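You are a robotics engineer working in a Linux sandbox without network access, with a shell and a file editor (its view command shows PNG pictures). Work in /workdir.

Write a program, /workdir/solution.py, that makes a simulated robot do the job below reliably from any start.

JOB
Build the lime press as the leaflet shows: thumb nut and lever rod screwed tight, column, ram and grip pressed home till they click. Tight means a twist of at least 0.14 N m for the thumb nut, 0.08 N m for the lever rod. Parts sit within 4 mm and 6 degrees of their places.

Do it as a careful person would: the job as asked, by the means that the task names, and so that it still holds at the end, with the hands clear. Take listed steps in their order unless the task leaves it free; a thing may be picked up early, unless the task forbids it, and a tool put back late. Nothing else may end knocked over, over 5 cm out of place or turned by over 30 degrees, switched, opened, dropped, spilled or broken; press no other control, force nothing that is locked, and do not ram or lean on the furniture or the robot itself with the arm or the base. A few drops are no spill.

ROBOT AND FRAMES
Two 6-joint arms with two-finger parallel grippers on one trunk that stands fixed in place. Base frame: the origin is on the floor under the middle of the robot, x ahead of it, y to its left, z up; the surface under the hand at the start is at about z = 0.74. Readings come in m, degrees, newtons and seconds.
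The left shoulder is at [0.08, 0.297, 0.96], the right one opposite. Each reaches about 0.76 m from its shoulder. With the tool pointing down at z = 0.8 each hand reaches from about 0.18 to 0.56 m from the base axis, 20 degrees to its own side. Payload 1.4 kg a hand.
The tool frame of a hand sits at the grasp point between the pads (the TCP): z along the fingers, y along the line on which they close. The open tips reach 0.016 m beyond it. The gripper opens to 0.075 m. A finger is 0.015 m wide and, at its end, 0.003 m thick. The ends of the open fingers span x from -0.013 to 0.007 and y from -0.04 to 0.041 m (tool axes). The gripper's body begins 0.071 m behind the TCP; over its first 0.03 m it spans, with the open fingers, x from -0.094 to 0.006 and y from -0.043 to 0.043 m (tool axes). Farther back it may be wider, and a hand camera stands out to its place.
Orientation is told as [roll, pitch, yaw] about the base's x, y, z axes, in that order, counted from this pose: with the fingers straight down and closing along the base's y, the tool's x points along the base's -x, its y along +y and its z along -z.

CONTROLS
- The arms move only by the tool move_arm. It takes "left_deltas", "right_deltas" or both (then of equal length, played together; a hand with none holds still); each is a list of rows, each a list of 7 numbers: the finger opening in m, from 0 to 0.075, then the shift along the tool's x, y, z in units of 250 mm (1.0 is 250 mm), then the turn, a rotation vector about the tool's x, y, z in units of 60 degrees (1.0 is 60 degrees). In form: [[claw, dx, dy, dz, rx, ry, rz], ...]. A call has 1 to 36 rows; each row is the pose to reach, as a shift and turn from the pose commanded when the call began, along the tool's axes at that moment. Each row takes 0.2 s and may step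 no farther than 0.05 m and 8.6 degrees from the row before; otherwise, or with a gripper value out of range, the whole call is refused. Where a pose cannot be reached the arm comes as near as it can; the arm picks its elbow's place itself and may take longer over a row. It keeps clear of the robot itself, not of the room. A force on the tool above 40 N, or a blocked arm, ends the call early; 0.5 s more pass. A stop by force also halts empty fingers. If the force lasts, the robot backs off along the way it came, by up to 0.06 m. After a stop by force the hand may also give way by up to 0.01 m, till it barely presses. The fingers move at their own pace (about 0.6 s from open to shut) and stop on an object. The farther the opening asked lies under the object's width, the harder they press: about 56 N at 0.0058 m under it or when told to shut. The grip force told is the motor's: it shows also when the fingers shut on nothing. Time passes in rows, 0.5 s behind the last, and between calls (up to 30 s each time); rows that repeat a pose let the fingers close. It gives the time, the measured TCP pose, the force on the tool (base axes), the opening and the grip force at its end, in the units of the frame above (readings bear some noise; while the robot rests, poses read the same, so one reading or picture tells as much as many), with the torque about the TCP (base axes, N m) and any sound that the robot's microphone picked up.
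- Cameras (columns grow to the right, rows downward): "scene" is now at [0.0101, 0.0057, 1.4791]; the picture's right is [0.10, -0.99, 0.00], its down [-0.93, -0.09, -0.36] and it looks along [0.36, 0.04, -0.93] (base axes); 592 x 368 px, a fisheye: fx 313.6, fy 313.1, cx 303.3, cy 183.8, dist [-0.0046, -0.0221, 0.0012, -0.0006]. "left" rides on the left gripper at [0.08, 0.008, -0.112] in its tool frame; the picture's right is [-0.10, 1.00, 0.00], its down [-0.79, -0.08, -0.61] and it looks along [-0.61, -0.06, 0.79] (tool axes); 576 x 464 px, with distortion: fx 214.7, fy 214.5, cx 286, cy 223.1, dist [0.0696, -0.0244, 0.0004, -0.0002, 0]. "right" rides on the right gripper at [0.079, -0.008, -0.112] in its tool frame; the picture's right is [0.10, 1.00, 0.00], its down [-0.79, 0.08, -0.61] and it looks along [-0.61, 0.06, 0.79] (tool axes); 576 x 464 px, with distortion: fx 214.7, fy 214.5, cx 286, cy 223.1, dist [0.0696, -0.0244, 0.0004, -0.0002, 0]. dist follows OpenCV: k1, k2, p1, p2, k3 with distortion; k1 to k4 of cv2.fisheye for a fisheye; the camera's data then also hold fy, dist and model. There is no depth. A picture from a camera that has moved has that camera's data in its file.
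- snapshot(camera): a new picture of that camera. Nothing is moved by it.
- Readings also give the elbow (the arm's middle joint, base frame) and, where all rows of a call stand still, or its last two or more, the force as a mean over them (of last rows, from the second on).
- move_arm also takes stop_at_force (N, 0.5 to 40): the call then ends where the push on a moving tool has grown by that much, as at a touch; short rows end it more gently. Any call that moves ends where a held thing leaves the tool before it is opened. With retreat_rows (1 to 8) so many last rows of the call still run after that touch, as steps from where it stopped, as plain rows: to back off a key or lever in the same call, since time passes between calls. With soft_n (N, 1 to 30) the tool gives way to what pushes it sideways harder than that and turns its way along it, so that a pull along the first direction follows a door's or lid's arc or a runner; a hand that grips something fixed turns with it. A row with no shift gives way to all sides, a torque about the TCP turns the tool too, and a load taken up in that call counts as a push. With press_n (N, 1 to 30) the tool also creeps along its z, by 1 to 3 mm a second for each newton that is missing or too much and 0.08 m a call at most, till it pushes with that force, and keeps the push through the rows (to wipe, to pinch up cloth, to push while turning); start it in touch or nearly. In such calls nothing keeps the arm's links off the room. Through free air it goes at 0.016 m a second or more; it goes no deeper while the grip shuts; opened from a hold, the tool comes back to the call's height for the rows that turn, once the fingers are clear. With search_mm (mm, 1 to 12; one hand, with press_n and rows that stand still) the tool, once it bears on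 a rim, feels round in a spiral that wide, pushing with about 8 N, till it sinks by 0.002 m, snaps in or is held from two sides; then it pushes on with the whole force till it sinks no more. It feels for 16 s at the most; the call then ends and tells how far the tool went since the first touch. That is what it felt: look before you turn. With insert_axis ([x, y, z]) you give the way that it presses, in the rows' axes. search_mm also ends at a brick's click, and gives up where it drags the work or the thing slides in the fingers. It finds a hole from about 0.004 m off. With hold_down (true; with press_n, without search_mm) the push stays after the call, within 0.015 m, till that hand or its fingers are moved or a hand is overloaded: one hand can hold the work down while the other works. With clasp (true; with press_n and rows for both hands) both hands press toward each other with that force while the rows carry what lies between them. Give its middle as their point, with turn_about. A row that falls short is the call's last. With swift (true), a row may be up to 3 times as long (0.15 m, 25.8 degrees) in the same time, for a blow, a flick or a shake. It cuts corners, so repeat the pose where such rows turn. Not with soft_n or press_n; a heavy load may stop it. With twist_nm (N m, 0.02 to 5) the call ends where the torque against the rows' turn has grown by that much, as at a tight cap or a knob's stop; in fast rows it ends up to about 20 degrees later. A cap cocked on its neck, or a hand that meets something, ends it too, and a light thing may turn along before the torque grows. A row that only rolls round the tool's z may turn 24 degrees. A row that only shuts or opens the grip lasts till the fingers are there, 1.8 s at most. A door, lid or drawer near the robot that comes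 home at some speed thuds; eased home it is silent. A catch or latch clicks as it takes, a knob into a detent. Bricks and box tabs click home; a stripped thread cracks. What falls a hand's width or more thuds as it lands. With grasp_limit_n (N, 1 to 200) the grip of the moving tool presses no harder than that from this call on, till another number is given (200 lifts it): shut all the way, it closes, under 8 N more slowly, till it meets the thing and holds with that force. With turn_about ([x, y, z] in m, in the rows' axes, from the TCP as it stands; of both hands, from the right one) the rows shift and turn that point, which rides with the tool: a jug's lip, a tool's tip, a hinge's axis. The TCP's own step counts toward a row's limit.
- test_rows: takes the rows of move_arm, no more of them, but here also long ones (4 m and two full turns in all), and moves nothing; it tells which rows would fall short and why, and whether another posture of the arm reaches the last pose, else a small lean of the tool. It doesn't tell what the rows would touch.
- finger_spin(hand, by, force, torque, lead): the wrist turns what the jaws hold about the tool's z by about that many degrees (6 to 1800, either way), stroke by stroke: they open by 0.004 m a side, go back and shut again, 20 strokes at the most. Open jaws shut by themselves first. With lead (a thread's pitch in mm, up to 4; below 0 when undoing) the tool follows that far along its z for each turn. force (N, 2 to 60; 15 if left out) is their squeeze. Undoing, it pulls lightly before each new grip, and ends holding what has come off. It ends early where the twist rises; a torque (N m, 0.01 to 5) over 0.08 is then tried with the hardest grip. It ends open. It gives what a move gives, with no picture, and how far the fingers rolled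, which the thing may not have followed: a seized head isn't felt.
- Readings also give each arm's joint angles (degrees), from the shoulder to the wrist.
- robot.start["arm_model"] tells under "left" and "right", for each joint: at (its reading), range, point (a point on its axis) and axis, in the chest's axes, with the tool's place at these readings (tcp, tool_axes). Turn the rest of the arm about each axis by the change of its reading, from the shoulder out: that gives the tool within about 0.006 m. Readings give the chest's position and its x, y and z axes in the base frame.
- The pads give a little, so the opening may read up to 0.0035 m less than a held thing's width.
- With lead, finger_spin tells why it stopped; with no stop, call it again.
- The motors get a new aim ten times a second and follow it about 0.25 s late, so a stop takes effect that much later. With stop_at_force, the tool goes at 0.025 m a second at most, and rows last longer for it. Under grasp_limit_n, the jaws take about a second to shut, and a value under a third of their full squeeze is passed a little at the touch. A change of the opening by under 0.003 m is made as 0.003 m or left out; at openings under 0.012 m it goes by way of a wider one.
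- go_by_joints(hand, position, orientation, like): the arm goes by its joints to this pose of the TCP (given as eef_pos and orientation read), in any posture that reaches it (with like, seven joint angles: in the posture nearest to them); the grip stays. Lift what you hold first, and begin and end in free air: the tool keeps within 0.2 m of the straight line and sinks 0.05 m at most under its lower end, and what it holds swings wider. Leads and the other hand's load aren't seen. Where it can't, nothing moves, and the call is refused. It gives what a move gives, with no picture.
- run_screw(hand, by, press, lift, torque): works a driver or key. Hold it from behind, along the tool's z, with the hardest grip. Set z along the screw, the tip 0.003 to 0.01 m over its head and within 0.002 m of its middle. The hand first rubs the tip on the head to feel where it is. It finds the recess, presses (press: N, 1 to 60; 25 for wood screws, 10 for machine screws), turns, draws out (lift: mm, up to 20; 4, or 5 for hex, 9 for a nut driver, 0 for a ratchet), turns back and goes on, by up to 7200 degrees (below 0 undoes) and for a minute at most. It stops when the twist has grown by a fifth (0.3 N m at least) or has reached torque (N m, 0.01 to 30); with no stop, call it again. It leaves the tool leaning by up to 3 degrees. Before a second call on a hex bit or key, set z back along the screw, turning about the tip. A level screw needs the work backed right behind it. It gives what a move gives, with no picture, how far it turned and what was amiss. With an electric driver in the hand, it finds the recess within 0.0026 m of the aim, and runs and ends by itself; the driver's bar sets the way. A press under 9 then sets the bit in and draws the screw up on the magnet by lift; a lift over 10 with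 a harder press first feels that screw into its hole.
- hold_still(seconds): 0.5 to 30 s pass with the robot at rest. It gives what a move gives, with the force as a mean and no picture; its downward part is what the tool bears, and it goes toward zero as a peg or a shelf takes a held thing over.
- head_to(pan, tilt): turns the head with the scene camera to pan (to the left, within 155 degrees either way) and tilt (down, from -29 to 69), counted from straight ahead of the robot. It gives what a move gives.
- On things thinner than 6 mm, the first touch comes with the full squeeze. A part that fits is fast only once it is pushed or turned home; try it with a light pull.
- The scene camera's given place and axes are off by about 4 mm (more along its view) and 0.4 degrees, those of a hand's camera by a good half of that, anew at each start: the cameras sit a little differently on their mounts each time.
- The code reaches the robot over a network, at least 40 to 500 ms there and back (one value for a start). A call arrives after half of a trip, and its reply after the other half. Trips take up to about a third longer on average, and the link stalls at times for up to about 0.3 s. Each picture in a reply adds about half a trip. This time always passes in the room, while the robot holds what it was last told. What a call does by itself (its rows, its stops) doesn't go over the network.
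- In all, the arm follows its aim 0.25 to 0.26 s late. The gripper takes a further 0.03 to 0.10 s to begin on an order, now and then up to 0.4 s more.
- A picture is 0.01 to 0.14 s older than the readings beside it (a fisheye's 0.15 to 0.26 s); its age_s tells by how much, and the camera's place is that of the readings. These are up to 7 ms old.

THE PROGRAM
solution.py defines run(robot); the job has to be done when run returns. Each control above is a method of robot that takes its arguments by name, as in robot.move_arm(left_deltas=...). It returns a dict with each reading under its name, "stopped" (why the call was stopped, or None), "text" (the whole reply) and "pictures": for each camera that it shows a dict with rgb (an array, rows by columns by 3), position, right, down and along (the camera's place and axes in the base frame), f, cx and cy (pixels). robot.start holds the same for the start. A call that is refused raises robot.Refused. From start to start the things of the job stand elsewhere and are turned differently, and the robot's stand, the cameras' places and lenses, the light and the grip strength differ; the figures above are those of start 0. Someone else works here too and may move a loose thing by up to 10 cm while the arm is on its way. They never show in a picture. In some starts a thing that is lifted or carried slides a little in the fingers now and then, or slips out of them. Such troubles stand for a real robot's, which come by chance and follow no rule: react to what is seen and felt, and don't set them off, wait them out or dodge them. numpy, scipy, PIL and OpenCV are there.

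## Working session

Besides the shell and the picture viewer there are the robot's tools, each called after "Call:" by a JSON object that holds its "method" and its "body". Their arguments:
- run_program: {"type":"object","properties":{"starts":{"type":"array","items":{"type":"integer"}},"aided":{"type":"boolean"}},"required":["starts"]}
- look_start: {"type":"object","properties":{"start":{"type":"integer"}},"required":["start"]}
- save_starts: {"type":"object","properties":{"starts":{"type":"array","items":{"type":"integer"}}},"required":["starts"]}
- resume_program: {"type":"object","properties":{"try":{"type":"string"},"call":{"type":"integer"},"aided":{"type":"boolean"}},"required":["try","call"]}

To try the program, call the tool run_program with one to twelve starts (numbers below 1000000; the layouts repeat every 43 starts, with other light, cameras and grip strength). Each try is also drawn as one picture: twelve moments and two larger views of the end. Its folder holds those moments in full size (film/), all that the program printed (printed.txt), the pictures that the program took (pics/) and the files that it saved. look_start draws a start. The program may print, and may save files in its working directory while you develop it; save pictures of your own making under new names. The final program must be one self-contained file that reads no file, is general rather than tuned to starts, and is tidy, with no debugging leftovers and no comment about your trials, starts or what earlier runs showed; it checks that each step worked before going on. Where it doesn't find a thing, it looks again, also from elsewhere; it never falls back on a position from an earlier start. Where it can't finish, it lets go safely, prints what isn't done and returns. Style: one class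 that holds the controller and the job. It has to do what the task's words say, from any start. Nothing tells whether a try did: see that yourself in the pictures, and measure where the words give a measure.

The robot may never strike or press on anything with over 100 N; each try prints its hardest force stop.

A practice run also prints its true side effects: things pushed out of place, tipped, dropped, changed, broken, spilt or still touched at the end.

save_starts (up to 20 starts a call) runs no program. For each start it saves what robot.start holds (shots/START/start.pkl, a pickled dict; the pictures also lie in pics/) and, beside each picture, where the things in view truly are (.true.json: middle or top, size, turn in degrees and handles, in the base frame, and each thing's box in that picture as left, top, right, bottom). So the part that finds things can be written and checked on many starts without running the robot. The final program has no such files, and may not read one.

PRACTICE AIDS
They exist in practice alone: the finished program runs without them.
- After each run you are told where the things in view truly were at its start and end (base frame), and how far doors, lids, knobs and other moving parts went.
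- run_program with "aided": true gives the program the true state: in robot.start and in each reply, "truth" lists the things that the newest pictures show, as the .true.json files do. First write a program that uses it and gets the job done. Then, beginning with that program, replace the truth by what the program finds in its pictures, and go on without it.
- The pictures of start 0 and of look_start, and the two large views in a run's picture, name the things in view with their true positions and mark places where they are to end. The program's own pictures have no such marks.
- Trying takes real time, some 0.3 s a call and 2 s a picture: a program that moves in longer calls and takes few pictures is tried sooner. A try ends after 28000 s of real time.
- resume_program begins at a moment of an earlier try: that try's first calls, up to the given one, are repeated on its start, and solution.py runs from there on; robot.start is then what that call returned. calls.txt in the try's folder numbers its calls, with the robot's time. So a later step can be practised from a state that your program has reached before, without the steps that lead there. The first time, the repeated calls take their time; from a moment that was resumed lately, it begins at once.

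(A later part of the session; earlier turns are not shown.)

```bash
cd /workdir && cat src/e_find.py
```

```text
    # -------------------------------------------------------------- finding things

    def overview(self, pan=0):
        """A picture of the table from the head, with the arms blocked out."""
        if abs(self.reply["head pan, tilt"] - np.array([pan, 58])).max() > 1:
            self.take_reply(self.robot.head_to(pan=pan, tilt=58))
            self.take_reply(self.robot.hold_still(seconds=0.5))
        view = make_view(self.robot.snapshot(camera="scene")["pictures"]["scene"])
        for arm in self.arms.values():
            block_out_hand(view, self.tool(arm), self.width(arm))
        return view

    def guesses(self, view, name, toppled=False):
        """The poses in which a thing best explains the patches that nothing else does."""
        base, form, material = self.things["base"], SHAPES[name], MATERIAL.get(name, "steel")
        shown = open_table(view, base, [*self.bodies(set(self.things) - set(self.group(name))), (TRUNK, np.eye(4))])
        if shown.mean() < 0.03:
            return []
        symmetry = PARTS[name].symmetry if name in PARTS else 1
        rests = resting_poses(form, symmetry)
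        rests = rests if toppled else rests[1:2] if name == "grip" else rests[:1]
        found = []
        for patch, rest in itertools.product(patches(materials(view, base)[material] & shown), rests):
            span = 360 if abs(rest[2, 2]) < 0.99 else 360 // symmetry if symmetry else 1
            laid = [(*overlay(view, patch, shown, form, upright(0, 0, 0, yaw * DEG) @ rest,
                              0.005 if material == "steel" else np.inf), yaw) for yaw in range(0, span, 10)]
            for _ in range(3):
                overlap, T, yaw = max(laid, key=lambda guess: guess[0], default=(0, None, 0))
                if overlap > 0.35 and (name != "holder" or T[:3, 0] @ (T - base)[:3, 3] > 0):
                    found.append(Record(overlap=overlap, pose=T))
                laid = [guess for guess in laid if abs(wrap(guess[2] - yaw, span)) > 25]
        return sorted(found, key=lambda guess: -guess.overlap)[:12]

    def confirm(self, name, T, views, doubt=6):
        """Refines a pose in the hand pictures that show it best; gives it with the share of its edges found."""
        form, others = SHAPES[name], self.bodies(set(self.things) - set(self.group(name)))
        rays = [view.pose[:3, 3] - apply(T, form.middle) for view in views]
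        worth = [len(visible_edges(view, [(form, T)], others)) * abs(ray[2]) ** 0.5 / norm(ray) ** 1.5
                 for view, ray in zip(views, rays)]
        spins = name == "holder" or PARTS[name].symmetry or abs(T[2, 2]) < 0.99
        cov, shares = spread(np.array([doubt, doubt, 0.1]), np.array([0.01, 0.01, 1.5 * doubt if spins else 0.01])), []
        for k in np.argsort(worth)[::-1][:4]:
            frame, prior = pose(apply(T, form.middle)), cov + spread(0.4 if len(views) == 1 else 1, 0.1)
            seen = fit(views[k], [(SHAPES[each], T @ at) for each, at in self.group(name).items()], frame, prior, others)
            if seen.count:
                gain = cov @ np.linalg.inv(prior)
                T = nudged(T, frame, gain @ seen.step)
                cov = cov - gain @ (prior - np.linalg.inv(seen.info + np.linalg.inv(prior))) @ gain.T
                shares.append(seen.share)
        return Record(pose=T, share=sum(shares) / max(len(shares), min(2, len(views))))

    def best_guess(self, name, guesses, views):
        """The guess that the hand pictures bear out best, or None."""
        best = Record(score=0.5, pose=None)
        for guess in guesses:
            seen = self.confirm(name, guess.pose, views)
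            if seen.share + 0.3 * guess.overlap > best.score and seen.share > 0.28:
                best = Record(score=seen.share + 0.3 * guess.overlap, pose=seen.pose)
        return best.pose

    def group(self, name):
        """The things that move along with this one, and their places on it."""
        racked = self.racked if name == "holder" else ()
        return {name: np.eye(4), **{each: pose(np.array(IN_HOLDER[each]) * MM) for each in racked}}

    def note(self, name, T):
        """Records where a thing is; None if that is not known."""
        for each, at in self.group(name).items():
            self.things.pop(each, None)
            if T is not None:
                self.things[each] = T @ at

    def survey(self):
        """Finds the base, calibrates both arms on it and finds all the parts."""
        for arm in self.arms.values():
            self.find_fingers(arm, self.robot.start["pictures"][arm.side])
            self.anchor(arm)
            self.slide(arm, tool_pose((*self.tool(arm)[:2, 3], 1.05), 0, 30 * DEG), 0.03)
        for arm in self.arms.values():
            self.park(arm)
        for pan in (0, 15, -15):
            view = self.overview(pan)
            base = find_base(view)
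            if base is not None:
                break
        else:
            raise Trouble("the base is nowhere to be seen")
        self.note("base", base)
        self.note("leaflet", find_leaflet(view, base))
        for guess in self.guesses(view, "holder")[:1]:
            self.note("holder", guess.pose)
        self.clutter, pictures = [(NEIGHBOURS, base), (shape([box(400, 450, 0, 40, 140, 40)]), base)], []
        for arm in self.arms.values():
            pictures += self.calibrate(arm)
            self.park(arm)
        self.clutter.pop()
        view = self.overview(pan)
        for name in LOOSE:
            self.note(name, self.best_guess(name, self.guesses(view, name), pictures))
        for name in LOOSE:
            if name not in self.things:
                self.search(name)

    def peek(self, point):
        """Hand pictures of a point on the table, from both arms if they get there."""
        views = []
        for arm in self.arms.values():
            choices = self.viewpoints(arm, point, (0.24, 0.3, 0.38), (-15, 0, 15, 30, 45, 60))
            eyes = (self.tool(arm, choices) @ arm.mount)[:, :3, 3] - point if len(choices) else np.zeros((0, 3))
            for k in np.argsort(-eyes[:, 2] / norm(eyes) ** 2)[:3]:
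                try:
                    arm.opening = OPEN
                    self.travel(arm, self.tool(arm, choices[k]))
                except Trouble:
                    continue
                views.append(self.look(arm))
                self.park(arm)
                break
        return views

    def search(self, name):
        """Looks for a thing that is not where it was, first from the head and then from near by."""
        self.note(name, None)
        for arm in self.arms.values():
            self.park(arm)
        for pan in (0, 12, -12):
            guesses, spots = self.guesses(self.overview(pan), name, name != "holder"), []
            for guess in guesses:
                spot = apply(guess.pose, SHAPES[name].middle)
                if len(spots) < 3 and all(norm(spot - other) > 0.08 for other in spots):
                    spots.append(spot)
            for spot in spots + [apply(self.things["base"], (0.1, 0, 0))]:
                views = self.peek(spot)
                near = [guess for view in views for guess in self.guesses(view, name, name != "holder")]
                self.note(name, self.best_guess(name, guesses + near, views) if views else None)
                if name in self.things:
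                    return
        raise Trouble(f"the {name} is nowhere to be seen")

    def sight_part(self, arm, name):
        """Measures a resting part from close by, also if it has been moved."""
        view, loose = self.look(arm), "holder" if name in self.racked else name
        T, form = self.things[loose], SHAPES[loose]
        around = pose(apply(T, form.middle))
        turns = (0, 30, -30) if name == "sleeve" else (0, 180) if tilt_of(T) > 1 else (0,)
        fits = [self.confirm(loose, nudged(T, around, np.r_[np.zeros(5), turn * DEG]), [view], 4) for turn in turns]
        if max(seen.share for seen in fits) < 0.42:
            fits += [self.confirm(loose, guess.pose, [view], 4) for guess in self.guesses(view, loose)]
        best = max(fits, key=lambda seen: seen.share)
        self.note(loose, best.pose if best.share > 0.33 else None)
        if name not in self.things:
            raise Trouble(f"the {loose} is not where it was")
        if name in self.racked:
            frame = pose(apply(self.things[name], SHAPES[name].middle))
            seen = self.fit_things(view, [name], frame, spread(np.array([1, 1, 0.3]), np.array([0.5, 0.5, 0.01])))
            self.things[name] = nudged(self.things[name], frame, seen.step * (seen.share > 0.25))
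```

```bash
cd /workdir && sed -n 1,260p src/e_job.py
```

```text
    # -------------------------------------------------------------- choosing how to hold a part

    def holds(self, name):
        """The ways to hold a part, each with the tool's pose in the part's frame."""
        spec, found = PARTS[name], []
        pitches = PITCHES + (-60, -75, -90, -105, -120) * int(tilt_of(self.things[name]) > 1)
        for (k, (x, z, floor, width, depth)), pitch, azimuth in itertools.product(
                enumerate(spec.grasps), pitches, range(0, 360, 90 if spec.symmetry else 15)):
            tool = tool_pose((x, 0, z), azimuth * DEG, pitch * DEG) @ pose((MM, 0, -depth))
            tool[2, 3] += max(0, floor - apply(tool, finger_slices(0)[0, 0])[:, 2].min())
            hand = hand_balls(round(width + 0.002, 3))
            if (distance(SHAPES[name].solids, apply(tool, hand[:, :3])) - hand[:, 3]).min() > -0.5 * MM:
                found.append(Record(tool=tool, width=width, opening=min(OPEN, width + 0.02), pitch=pitch,
                                    kind=(k, pitch, azimuth if spec.symmetry == 1 else 0)))
        return found

    def rate(self, arm, name, holds, place, lift):
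        """How well each hold can reach a part at this place from above; minus infinity if it cannot."""
        tools = np.array([[shifted(place @ hold.tool, k * lift * UP) for k in (0, 0.3, 0.6, 1)] for hold in holds])
        q = self.solve(arm, tools)
        room = leeway(q).min(1)
        scores = np.full(len(holds), -np.inf)
        for opening in {hold.opening for hold in holds}:
            good = (room > 3 * DEG) & np.array([hold.opening == opening for hold in holds])
            if good.any():
                gap = self.clearance(arm, q[good].reshape(-1, 6), opening, without=[name], table=False, alone=True)
                gap = gap.reshape(-1, 4).min(1)
                centres, radii = self.balls(arm, q[good, 0], OPEN)
                over = np.minimum(centres[..., 2] - TABLE - np.where(radii > 7.5 * MM, 8 * MM, MM),
                                  distance(TRUNK.solids, centres) - 5 * MM) - radii
                worth = np.minimum(room[good] / (25 * DEG), 1) + np.minimum(gap / 0.02, 1)
                scores[good] = np.where((gap > 3 * MM) & (over.min(1) > 0), worth, -np.inf)
        lean = np.arctan2(-tools[:, 0, 2, 0], -tools[:, 0, 2, 2]) / DEG
        for side, tool in self.mishaps:
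            alike = np.einsum("nij,ij->n", tools[:, 0, :3, :3], tool[:3, :3]) > 1 + 2 * np.cos(25 * DEG)
            scores -= 0.5 * (side == arm.side) * alike * (norm(tools[:, 0, :3, 3] - tool[:3, 3]) < 0.1)
        return scores - np.abs(lean - 25) / 90 - 2 * np.abs(tools[:, 0, 2, 1])

    def seat(self, name):
        """Where a part belongs, given where its mate has come to sit."""
        spec = PARTS[name]
        if spec.mate not in self.built:
            return self.things["base"] @ spec.seat
        return self.things[spec.mate] @ inv(PARTS[spec.mate].seat) @ spec.seat

    def ratings(self, name, holds, place, lift=LIFT):
        return [self.rate(arm, name, holds, place, lift) for arm in self.arms.values()]

    def pair(self, holds, takes, gives):
        """The best arm and holds for a move, from the ratings at both its ends."""
        best = Record(score=-np.inf)
        for arm, first, second in zip(self.arms.values(), takes, gives):
            for kind in {hold.kind for hold, score in zip(holds, first) if np.isfinite(score)}:
                same = [k for k, hold in enumerate(holds) if hold.kind == kind]
                take, give = same[np.argmax(first[same])], same[np.argmax(second[same])]
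                score = first[take] + second[give] + min(first[take], second[give])
                if score > best.score:
                    best = Record(score=score, arm=arm, take=holds[take], give=holds[give])
        return best

    def free_spots(self, name):
        """Places on the table with room around them, the best first."""
        base = self.things["base"]
        spots = bench_grid(base, 0.03)[2:-2, 2:-2].reshape(-1, 3) + 0.005 * UP
        spots = spots[(spots[:, 0] > 0.27) & (spots[:, 0] < 0.52)]
        bodies = self.bodies(set(self.things) - {name}) + self.clutter
        room = np.min([distance(form.solids, apply(inv(T), spots)) for form, T in bodies], 0)
        worth = np.minimum(room, 0.14) - 0.15 * norm(spots[:, :2] - (0.36, np.clip(base[1, 3], -0.05, 0.05)))
        chosen = []
        for k in np.argsort(-worth):
            if room[k] > norm(SHAPES[name].size[:2]) / 2 + 0.015 and all(norm(spots[k] - s) > 0.08 for s in chosen):
                chosen.append(spots[k])
        return chosen[:8]

    def lift(self, name):
        """How far a part has to rise to be well clear of what it stands in."""
        return 0.045 + SOCKETS[name] if name in self.racked else LIFT

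    def foreseen(self, name, holds, place, lift=LIFT):
        """The ratings of holds as they will be at a part's turn, with the parts before it built in."""
        things = self.things
        before = itertools.takewhile(lambda other: other != name, PARTS)
        self.things = {**things, **{other: self.seat(other) for other in before if other not in self.built}}
        ratings = self.ratings(name, holds, place, lift)
        self.things = things
        return ratings

    def plan(self, name, early=False):
        """How to move a part next: to its seat, or else to a place on the table from where that can be done.

        early plans for a part whose turn has not come, and gives None if it can stay where it is till then.
        """
        holds, source, spec = self.holds(name), self.things[name], PARTS[name]
        takes = self.foreseen(name, holds, source, self.lift(name))
        gives = self.foreseen(name, holds, self.seat(name), spec.clear + 0.025)
        best = self.pair(holds, takes, gives)
        best.stop = None
        if early and np.max(takes) > 1:
            return None
        if early:
            takes = self.ratings(name, holds, source)
        if best.score < 2.6 and name not in self.racked:
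            middle, lying = apply(source, SHAPES[name].middle), tilt_of(source) > 1
            turns = range(0, 360, 30) if spec.symmetry == 1 or lying else (0, 30, 60) if spec.symmetry else (0,)
            for spot, turn in itertools.product(self.free_spots(name), turns):
                stop = upright(*spot[:2], 0, turn * DEG) @ shifted(source, -middle * (1, 1, 0))
                stop[2, 3] += TABLE - apply(stop, SHAPES[name].skin)[:, 2].min()
                first = self.pair(holds, takes, self.ratings(name, holds, stop))
                if first.score - 0.5 > best.score:
                    then = self.pair(holds, self.foreseen(name, holds, stop), gives)
                    first.score, first.stop = min(first.score + 1, then.score) - 1.5, stop
                    best = max(best, first, key=lambda way: way.score)
        if early and best.stop is None:
            return None
        if not np.isfinite(best.score):
            raise Trouble(f"neither hand can bring the {name} to its place")
        return best

    # -------------------------------------------------------------- taking a part

    def grasp(self, arm, name, hold):
        """Comes down on a part from above and shuts the fingers on it."""
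        goal = self.things[name] @ hold.tool
        self.slide(arm, shifted(goal, (LIFT - 0.01) * UP))
        self.slide(arm, shifted(goal, MM * UP), learn=True)
        self.settle(arm, goal, within=0.8 * MM)
        self.set_fingers(arm, 0.0, grasp_limit_n=PARTS[name].squeeze)
        if abs(self.width(arm) - hold.width + 0.5 * MM) > 4 * MM:
            self.set_fingers(arm, hold.opening)
            self.slide(arm, shifted(goal, LIFT * UP))
            raise Trouble(f"the fingers missed the {name}")
        off = untwist(inv(self.tool(arm)) @ self.things.pop(name) @ hold.tool) * [1, 0, 1, 0, 1, 0]
        arm.held = Record(name=name, pose=twist(off) @ inv(hold.tool), width=self.width(arm), cov=IN_HAND)

    def take(self, name, plan):
        """Picks a part up as planned; does not if a close look shows it elsewhere than the plan had it."""
        arm, expected = plan.arm, self.things[name] @ plan.take.tool
        self.park(self.other(arm))
        arm.opening = plan.take.opening
        self.travel(arm, shifted(expected, LIFT * UP))
        self.sight_part(arm, name)
        change = untwist(inv(expected) @ self.things[name] @ plan.take.tool)
        if norm(change[:3]) > 9 * MM or norm(change[3:]) > 7 * DEG:
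            return False
        source, lift = self.things[name], self.lift(name)
        self.grasp(arm, name, plan.take)
        self.racked = [other for other in self.racked if other != name]
        if self.is_entered(arm):
            return True
        self.raise_load(arm, source[2, 3] + lift)
        if lift == LIFT and norm((plan.take.tool @ arm.held.pose)[:3, 3]) > 0.012:
            self.put_down(arm, source)
            return False
        arm.held.pose = arm.held.pose @ plan.take.tool @ inv(plan.give.tool)
        return True

    def check_hold(self, arm, view):
        """Looks whether the held part has slid in the fingers."""
        held, tool, places = arm.held, self.tool(arm), self.places()
        form, view.pose = SHAPES[held.name], tool @ self.camera(arm)
        blur = range_doubt(view, form, tool @ held.pose, tool)
        usual = self.fit_things(view, [held.name], tool, IN_HAND + blur)
        best, sinking = usual.share + usual.across + 0.13, tool[:3, :3].T @ -UP * (1, 0, 1)
        for start in [shifted(held.pose, depth * sinking) for depth in np.arange(0, 0.05, 0.008)]:
            if not is_pinched(form, shifted(start, -4 * MM * sinking), self.width(arm)):
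                break
            seen = self.fit_things(view, [held.name], tool, SLID + blur, {**places, held.name: tool @ start})
            slid = twist(SLID @ np.linalg.solve(SLID + blur, seen.step)) @ start
            worth = (seen.share + seen.across) * min(1, 1.3 * seen.count / max(usual.count, 1))
            if worth > max(best, 0.65) and is_pinched(form, slid, self.width(arm)):
                best, held.pose, held.cov = worth, slid, 0.3 * SLID

    def raise_load(self, arm, level):
        """Lifts the held part straight up till a look shows it at this level."""
        for _ in range(3):
            rise = level - (self.tool(arm) @ arm.held.pose)[2, 3]
            if rise < 0.01:
                break
            self.slide(arm, shifted(self.tool(arm), rise * UP), learn=True)
            self.check_hold(arm, self.look(arm))

    def release(self, arm, lift=LIFT):
        """Leaves the held part where it is and rises."""
        name, tool = arm.held.name, self.tool(arm)
        self.things[name] = tool @ arm.held.pose
        self.set_fingers(arm, min(OPEN, arm.held.width + 0.018))
        arm.held = None
        self.slide(arm, shifted(tool, lift * UP))

    def put_down(self, arm, place):
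        name, goal = arm.held.name, place @ inv(arm.held.pose)
        self.travel(arm, shifted(goal, LIFT * UP))
        self.slide(arm, shifted(goal, 6 * MM * UP), learn=True)
        self.slide(arm, shifted(goal, -2 * MM * UP), 0.003)
        self.release(arm)
        self.things[name] = shifted(place, (self.things[name] - place)[:3, 3] * (1, 1, 0))

    def fetch(self, name, early=False):
        """Takes a part in a hold that also reaches its seat, setting it down and taking it anew if need be."""
        for _ in range(6):
            if name not in self.things:
                self.search("holder" if name in self.racked else name)
            plan = self.plan(name, early)
            if plan is None:
                return None
            if self.take(name, plan):
                if plan.stop is None:
                    return plan.arm
                self.put_down(plan.arm, plan.stop)
        raise Trouble(f"the {name} cannot be brought into a good hold")

    # -------------------------------------------------------------- fitting a part

    def watch(self, watcher, point):
        """Brings the free hand's camera to a new place from where it sees a point across the other's view."""
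        arm = self.other(watcher)
        choices = self.viewpoints(watcher, point, (0.2, 0.25, 0.31), (35, 50, 65))
        if not len(choices):
            return
        eyes = (self.tool(watcher, choices) @ watcher.mount)[:, :3, 3] - point
        own = (self.tool(arm) @ arm.mount)[:3, 3] - point
        worth = np.abs(eyes[:, 0] * own[1] - eyes[:, 1] * own[0]) / norm(eyes) ** 1.5 / norm(own[:2])
        stack = point + np.linspace(0, 0.03, 4)[:, None] * UP
        for k, eye in enumerate(eyes + point):
            covered = [hidden(form.solids, apply(inv(T), stack), apply(inv(T), eye), 4 * MM)
                       for form, T in self.bodies() if distance(form.solids, apply(inv(T), point)) > 0.012]
            worth[k] *= (1 - 0.7 * np.any(covered, 0).mean()) * min(1, norm(choices[k] - watcher.q) / (20 * DEG))
        watcher.opening = OPEN
        for k in np.argsort(-worth)[:3]:
            try:
                self.travel(watcher, self.tool(watcher, choices[k]))
                watcher.watching = True
                return
            except Trouble:
                continue

    def pictures(self, arm):
        """Pictures from this hand, and from the other if it watches."""
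        return [self.look(camera) for camera in [arm] + [self.other(arm)] * self.other(arm).watching]

    def sight_load(self, arm, touching=False):
        """Measures the held part and its mate."""
        held, mate, views = arm.held, PARTS[arm.held.name].mate, self.pictures(arm)
        self.check_hold(arm, views[0])
        frame = pose((self.tool(arm) @ held.pose)[:3, 3])
        doubts = {held.name: carried(held.cov + 0.15 * IN_HAND, inv(frame) @ self.tool(arm))}
        if mate not in ("base", "column"):
            play = spread(np.array([0.4, 0.4, 0.2]), np.array([0.3, 0.3, 0.5 if PARTS[mate].symmetry else 0.01]))
            doubts[mate] = carried(play, inv(frame) @ self.things[mate])
        seen = self.measure(views, frame, doubts, arm if touching else None)
        self.believe(seen.places)
        held.cov = carried(seen.doubts[held.name], inv(self.tool(arm)) @ frame)

    def height(self, arm):
        """How far the held part is above its seat."""
        return (self.tool(arm) @ arm.held.pose)[2, 3] - self.seat(arm.held.name)[2, 3]

    def is_over_seat(self, arm):
        return norm((self.tool(arm) @ arm.held.pose - self.seat(arm.held.name))[:2, 3]) < 0.015
```

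```bash
cd /workdir && sed -n 261,505p src/e_job.py
```

```text
    def is_entered(self, arm):
        return self.is_over_seat(arm) and self.height(arm) < PARTS[arm.held.name].entry - 4 * MM > 8 * MM

    def over_seat(self, arm, height):
        """The tool's pose with the held part this high above its seat."""
        return self.seat(arm.held.name) @ pose(height * UP) @ inv(arm.held.pose)

    def press(self, arm, force, rows=3):
        """Pushes down with this force, without moving aside."""
        push = self.push(arm, force, arm.q)
        arm.heading = np.clip(push / arm.friction, -1, 1) * [0, 1, 1, 0, 0, 0]
        goal = self.holding(arm, arm.q) + push + arm.heading * arm.friction
        return self.send(arm, [*np.linspace(arm.aim, goal, rows + 1)[1:], goal])

    def probe(self, arm, aside):
        """Sets the held part down at its mate's mouth."""
        entry = PARTS[arm.held.name].entry
        entering = self.solve(arm, shifted(self.over_seat(arm, entry), aside))
        hover = self.tool(arm, self.dipped(entering, -3.5 * MM))
        self.slide(arm, hover, 0.004)
        self.settle(arm, hover, (hover @ arm.held.pose)[:3, 3], 0.5 * MM)
        self.drive(arm, np.linspace(arm.q, self.dipped(arm.q, self.height(arm) - entry + 4.5 * MM), 5)[1:])

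    def stir(self, arm, aside, radius, force=2.5):
        """Spirals out and back with a light push, so that a part that stands on a rim finds the opening."""
        tool = shifted(self.over_seat(arm, min(PARTS[arm.held.name].entry, self.height(arm))), aside)
        turn = np.linspace(0, 1, 28)[1:]
        reach = radius * np.minimum(0.3 + turn, 6 * (1 - turn))
        path = self.solve(arm, np.array([shifted(tool, r * np.array([np.cos(a), np.sin(a), 0]))
                                         for r, a in zip(reach, 6 * np.pi * turn)]))
        self.drive(arm, path, self.push(arm, force, arm.q))

    def sinks(self, arm):
        """Whether a light push takes the held part well into a deep mate."""
        spec = PARTS[arm.held.name]
        if spec.entry - spec.thread < 0.012:
            return False
        if spec.entry - self.height(arm) < 4 * MM:
            self.press(arm, 3.5)
        return spec.entry - self.height(arm) > 5.5 * MM

    def has_entered(self, arm):
        """Whether a look shows the held part inside the mouth of its mate."""
        trim = arm.trim
        self.sight_load(arm, touching=True)
        entered = PARTS[arm.held.name].entry - self.height(arm) > 3 * MM
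        arm.trim = arm.trim if entered else trim
        return entered

    def enter(self, arm):
        """Feels the held part into the mouth of its mate."""
        spec = PARTS[arm.held.name]
        for attempt in range(7):
            aside = np.r_[self.random.normal(0, 0.4 * MM * max(0, attempt - 1), 2), 0]
            self.probe(arm, aside)
            if self.sinks(arm):
                return
            if spec.entry < 0.012 and self.has_entered(arm):
                return
            self.stir(arm, aside, (3 + min(attempt, 2)) * MM)
            if self.sinks(arm) or self.has_entered(arm):
                return
            self.slide(arm, self.over_seat(arm, spec.entry + 6 * MM), 0.004)
            self.sight_load(arm)
        raise Trouble(f"the {arm.held.name} does not find its way in")

    def bring(self, arm):
        """Carries the held part over its mate and measures both."""
        spec = PARTS[arm.held.name]
        self.travel(arm, self.over_seat(arm, spec.clear + 0.025))
        self.check_hold(arm, self.look(arm))
        self.slide(arm, self.over_seat(arm, spec.clear + 0.009), 0.005, learn=True)
        self.watch(self.other(arm), apply(self.seat(arm.held.name), (spec.clear + 0.01) * UP))
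        self.sight_load(arm)
        if spec.clear > spec.entry:
            self.slide(arm, self.over_seat(arm, spec.entry + 0.006), 0.005)

    def lower(self, arm):
        """Slides the entered part down to its seat, its catch or its thread, rocking it where it sticks."""
        spec, force = PARTS[arm.held.name], 1.5
        rest = spec.catch + spec.thread
        for _ in range(14):
            height = self.height(arm)
            if height < rest + (1.5 if force < 5 else 4) * MM:
                return
            if force > 7:
                self.stir(arm, 0, 2.5 * MM, 4)
                self.sight_load(arm, touching=True)
                force = 3
                continue
            goal = max(rest, height - 0.03)
            self.slide(arm, self.over_seat(arm, goal), 0.006, push=self.push(arm, force, arm.q))
            force += min(3, 0.5 * max(0, self.height(arm) - goal) / MM)
        raise Trouble(f"the {arm.held.name} does not slide down")

    def click(self, arm):
        """Presses the held part home, harder each time, till it snaps in."""
        self.set_fingers(arm, 0.0, grasp_limit_n=200)
        for force in (9, 14, 19, 24, 30):
            if self.snapped:
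                break
            self.press(arm, force)
        self.press(arm, 0)
        if not self.snapped:
            raise Trouble(f"the {arm.held.name} does not click")

    # -------------------------------------------------------------- screwing

    def swung(self, arm, angles, height):
        """Joint angles with the held part over its seat, turned about its axis by each of these angles."""
        seat = self.seat(arm.held.name)
        return self.solve(arm, np.array([seat @ upright(0, 0, height, a) @ inv(arm.held.pose) for a in angles]))

    def swing_room(self, arm):
        """How far the hand can turn with the part to either side."""
        angles = np.arange(-70, 71, 5) * DEG
        q = self.swung(arm, angles, 0.002)
        good = leeway(q) > 8 * DEG
        good[good] = self.clearance(arm, q[good], arm.held.width + 0.014, without=["column", "gear head"]) > 0.006
        middle = len(angles) // 2
        below, above = np.argmin(np.r_[good[middle - 1::-1], False]), np.argmin(np.r_[good[middle + 1:], False])
        return angles[middle - below], angles[middle + above]

    def turn_of(self, arm):
        return yaw_of(inv(self.seat(arm.held.name)) @ self.tool(arm) @ arm.held.pose)

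    def swing(self, arm, goal, force=0):
        """Turns the hand about the part's axis; gives the twist that it feels against tightening."""
        start, height = self.turn_of(arm), max(0, self.unscrewed[arm.held.name])
        path = self.swung(arm, np.linspace(start, goal, 2 + int(abs(goal - start) / (6 * DEG)))[1:], height)
        self.drive(arm, path, np.array([self.push(arm, force, q) for q in path]))
        return self.reply[arm.side + "_moment"][2]

    def regrip(self, arm, angle, squeeze):
        """Lets go of a screw, turns back and takes it anew."""
        self.set_fingers(arm, arm.held.width + 0.014)
        self.swing(arm, angle)
        goal = self.tool(arm, self.swung(arm, [angle], max(0, self.unscrewed[arm.held.name]))[0])
        if norm(self.tool(arm)[:3, 3] - goal[:3, 3]) > 2 * MM:
            bias = arm.bias.copy()
            self.settle(arm, goal, within=1.2 * MM)
            arm.bias = bias
        self.set_fingers(arm, 0.0, grasp_limit_n=squeeze)
        if abs(self.width(arm) - arm.held.width) > 3.5 * MM:
            raise Trouble(f"the fingers lost the {arm.held.name}")

    def wind(self, arm, goal):
        """Turns the gripped screw on, with a light push till its thread has taken; gives the twist felt."""
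        name, start = arm.held.name, self.turn_of(arm)
        felt = self.swing(arm, goal, 1.5 * (PARTS[name].thread - self.unscrewed[name] < LEAD * np.pi))
        self.unscrewed[name] -= LEAD * (start - self.turn_of(arm))
        return felt

    def screw(self, arm):
        """Runs the entered part down its thread stroke by stroke, near the end in small steps, till it is tight."""
        name, spec = arm.held.name, PARTS[arm.held.name]
        low, high = self.swing_room(arm)
        idle, felt = [IDLE_TWIST] * 3, [0, 0]
        while self.unscrewed[name] > -6 * np.pi * LEAD:
            near = self.unscrewed[name] < LEAD * (high - low + 70 * DEG)
            if self.turn_of(arm) < low + 3 * DEG:
                self.regrip(arm, high, 200 if near else 25)
            rising = felt[-1] > 0.07
            step = 3 * DEG if rising else 8 * DEG if self.unscrewed[name] < LEAD * (high - low + 50 * DEG) else np.pi
            felt.append(self.wind(arm, max(low, self.turn_of(arm) - step)) - np.median(idle))
            if not rising and felt[-1] < 0.07:
                idle.append(felt[-1] + np.median(idle))
            if min(felt[-2:]) > spec.tight + 0.1:
                return
        raise Trouble(f"the {name} does not get tight")

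    # -------------------------------------------------------------- building

    def is_seated(self, arm, name):
        """Measures a part that was let go on the press and tells whether it sits in its place."""
        spec, seat = PARTS[name], self.seat(name)
        for _ in range(3):
            doubt = spread(np.array([1.5, 1.5, 2.5]), np.array([3.5, 3.5, 1 if spec.symmetry else 0.01]))
            seen = self.measure(self.pictures(arm), self.things[name], {name: doubt})
            self.believe(seen.places)
            if seen.shares[name]:
                off = inv(seat) @ self.things[name]
                return norm(apply(off, SHAPES[name].middle) - SHAPES[name].middle) < 4 * MM and tilt_of(off) < 7 * DEG
            self.watch(self.other(arm), apply(seat, SHAPES[name].middle))
        return False

    def fit_in(self, arm):
        """Brings the held part into its seat, makes it fast if it clicks or screws, and lets go."""
        spec = PARTS[arm.held.name]
        if not self.is_entered(arm):
            self.snapped = False
            self.bring(arm)
            self.enter(arm)
        self.lower(arm)
        if spec.catch:
            self.click(arm)
        if spec.thread:
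            self.screw(arm)
        self.release(arm, 0.05)

    def recover(self, arm):
        """Brings an arm into a safe state after trouble."""
        self.mishaps.append((arm.side, self.tool(arm)))
        if arm.held:
            self.set_fingers(arm, 0.0, grasp_limit_n=PARTS[arm.held.name].squeeze)
        if arm.held and self.width(arm) < arm.held.width / 2:
            if self.is_entered(arm):
                self.things[arm.held.name] = self.tool(arm) @ arm.held.pose
            self.set_fingers(arm, min(OPEN, arm.held.width + 0.018))
            arm.held = None
        if arm.held and self.is_entered(arm):
            self.sight_load(arm, touching=True)
        elif self.clearance(arm, arm.q[None], load=self.load(arm))[0] < 0.012:
            self.slide(arm, shifted(self.tool(arm), 0.045 * UP))

    def persist(self, step, *arguments):
        """Tries a step several times, putting things in order after each failure."""
        for tries_left in range(5, -1, -1):
            try:
                return step(*arguments)
            except Trouble as trouble:
                print("Trouble:", trouble)
                for arm in self.arms.values():
                    with contextlib.suppress(Trouble):
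                        self.recover(arm)
                if not tries_left:
                    raise

    def install(self, name):
        arm = next((arm for arm in self.arms.values() if arm.held), None) or self.fetch(name)
        self.fit_in(arm)
        if not self.is_seated(arm, name) and not (PARTS[name].catch or PARTS[name].thread):
            raise Trouble(f"the {name} does not sit in its place")
        self.built.append(name)

    def build(self):
        self.survey()
        for name in PARTS:
            if name in self.things and name not in self.racked:
                self.persist(self.fetch, name, True)
        for name in PARTS:
            self.persist(self.install, name)
        for arm in self.arms.values():
            self.park(arm)
```

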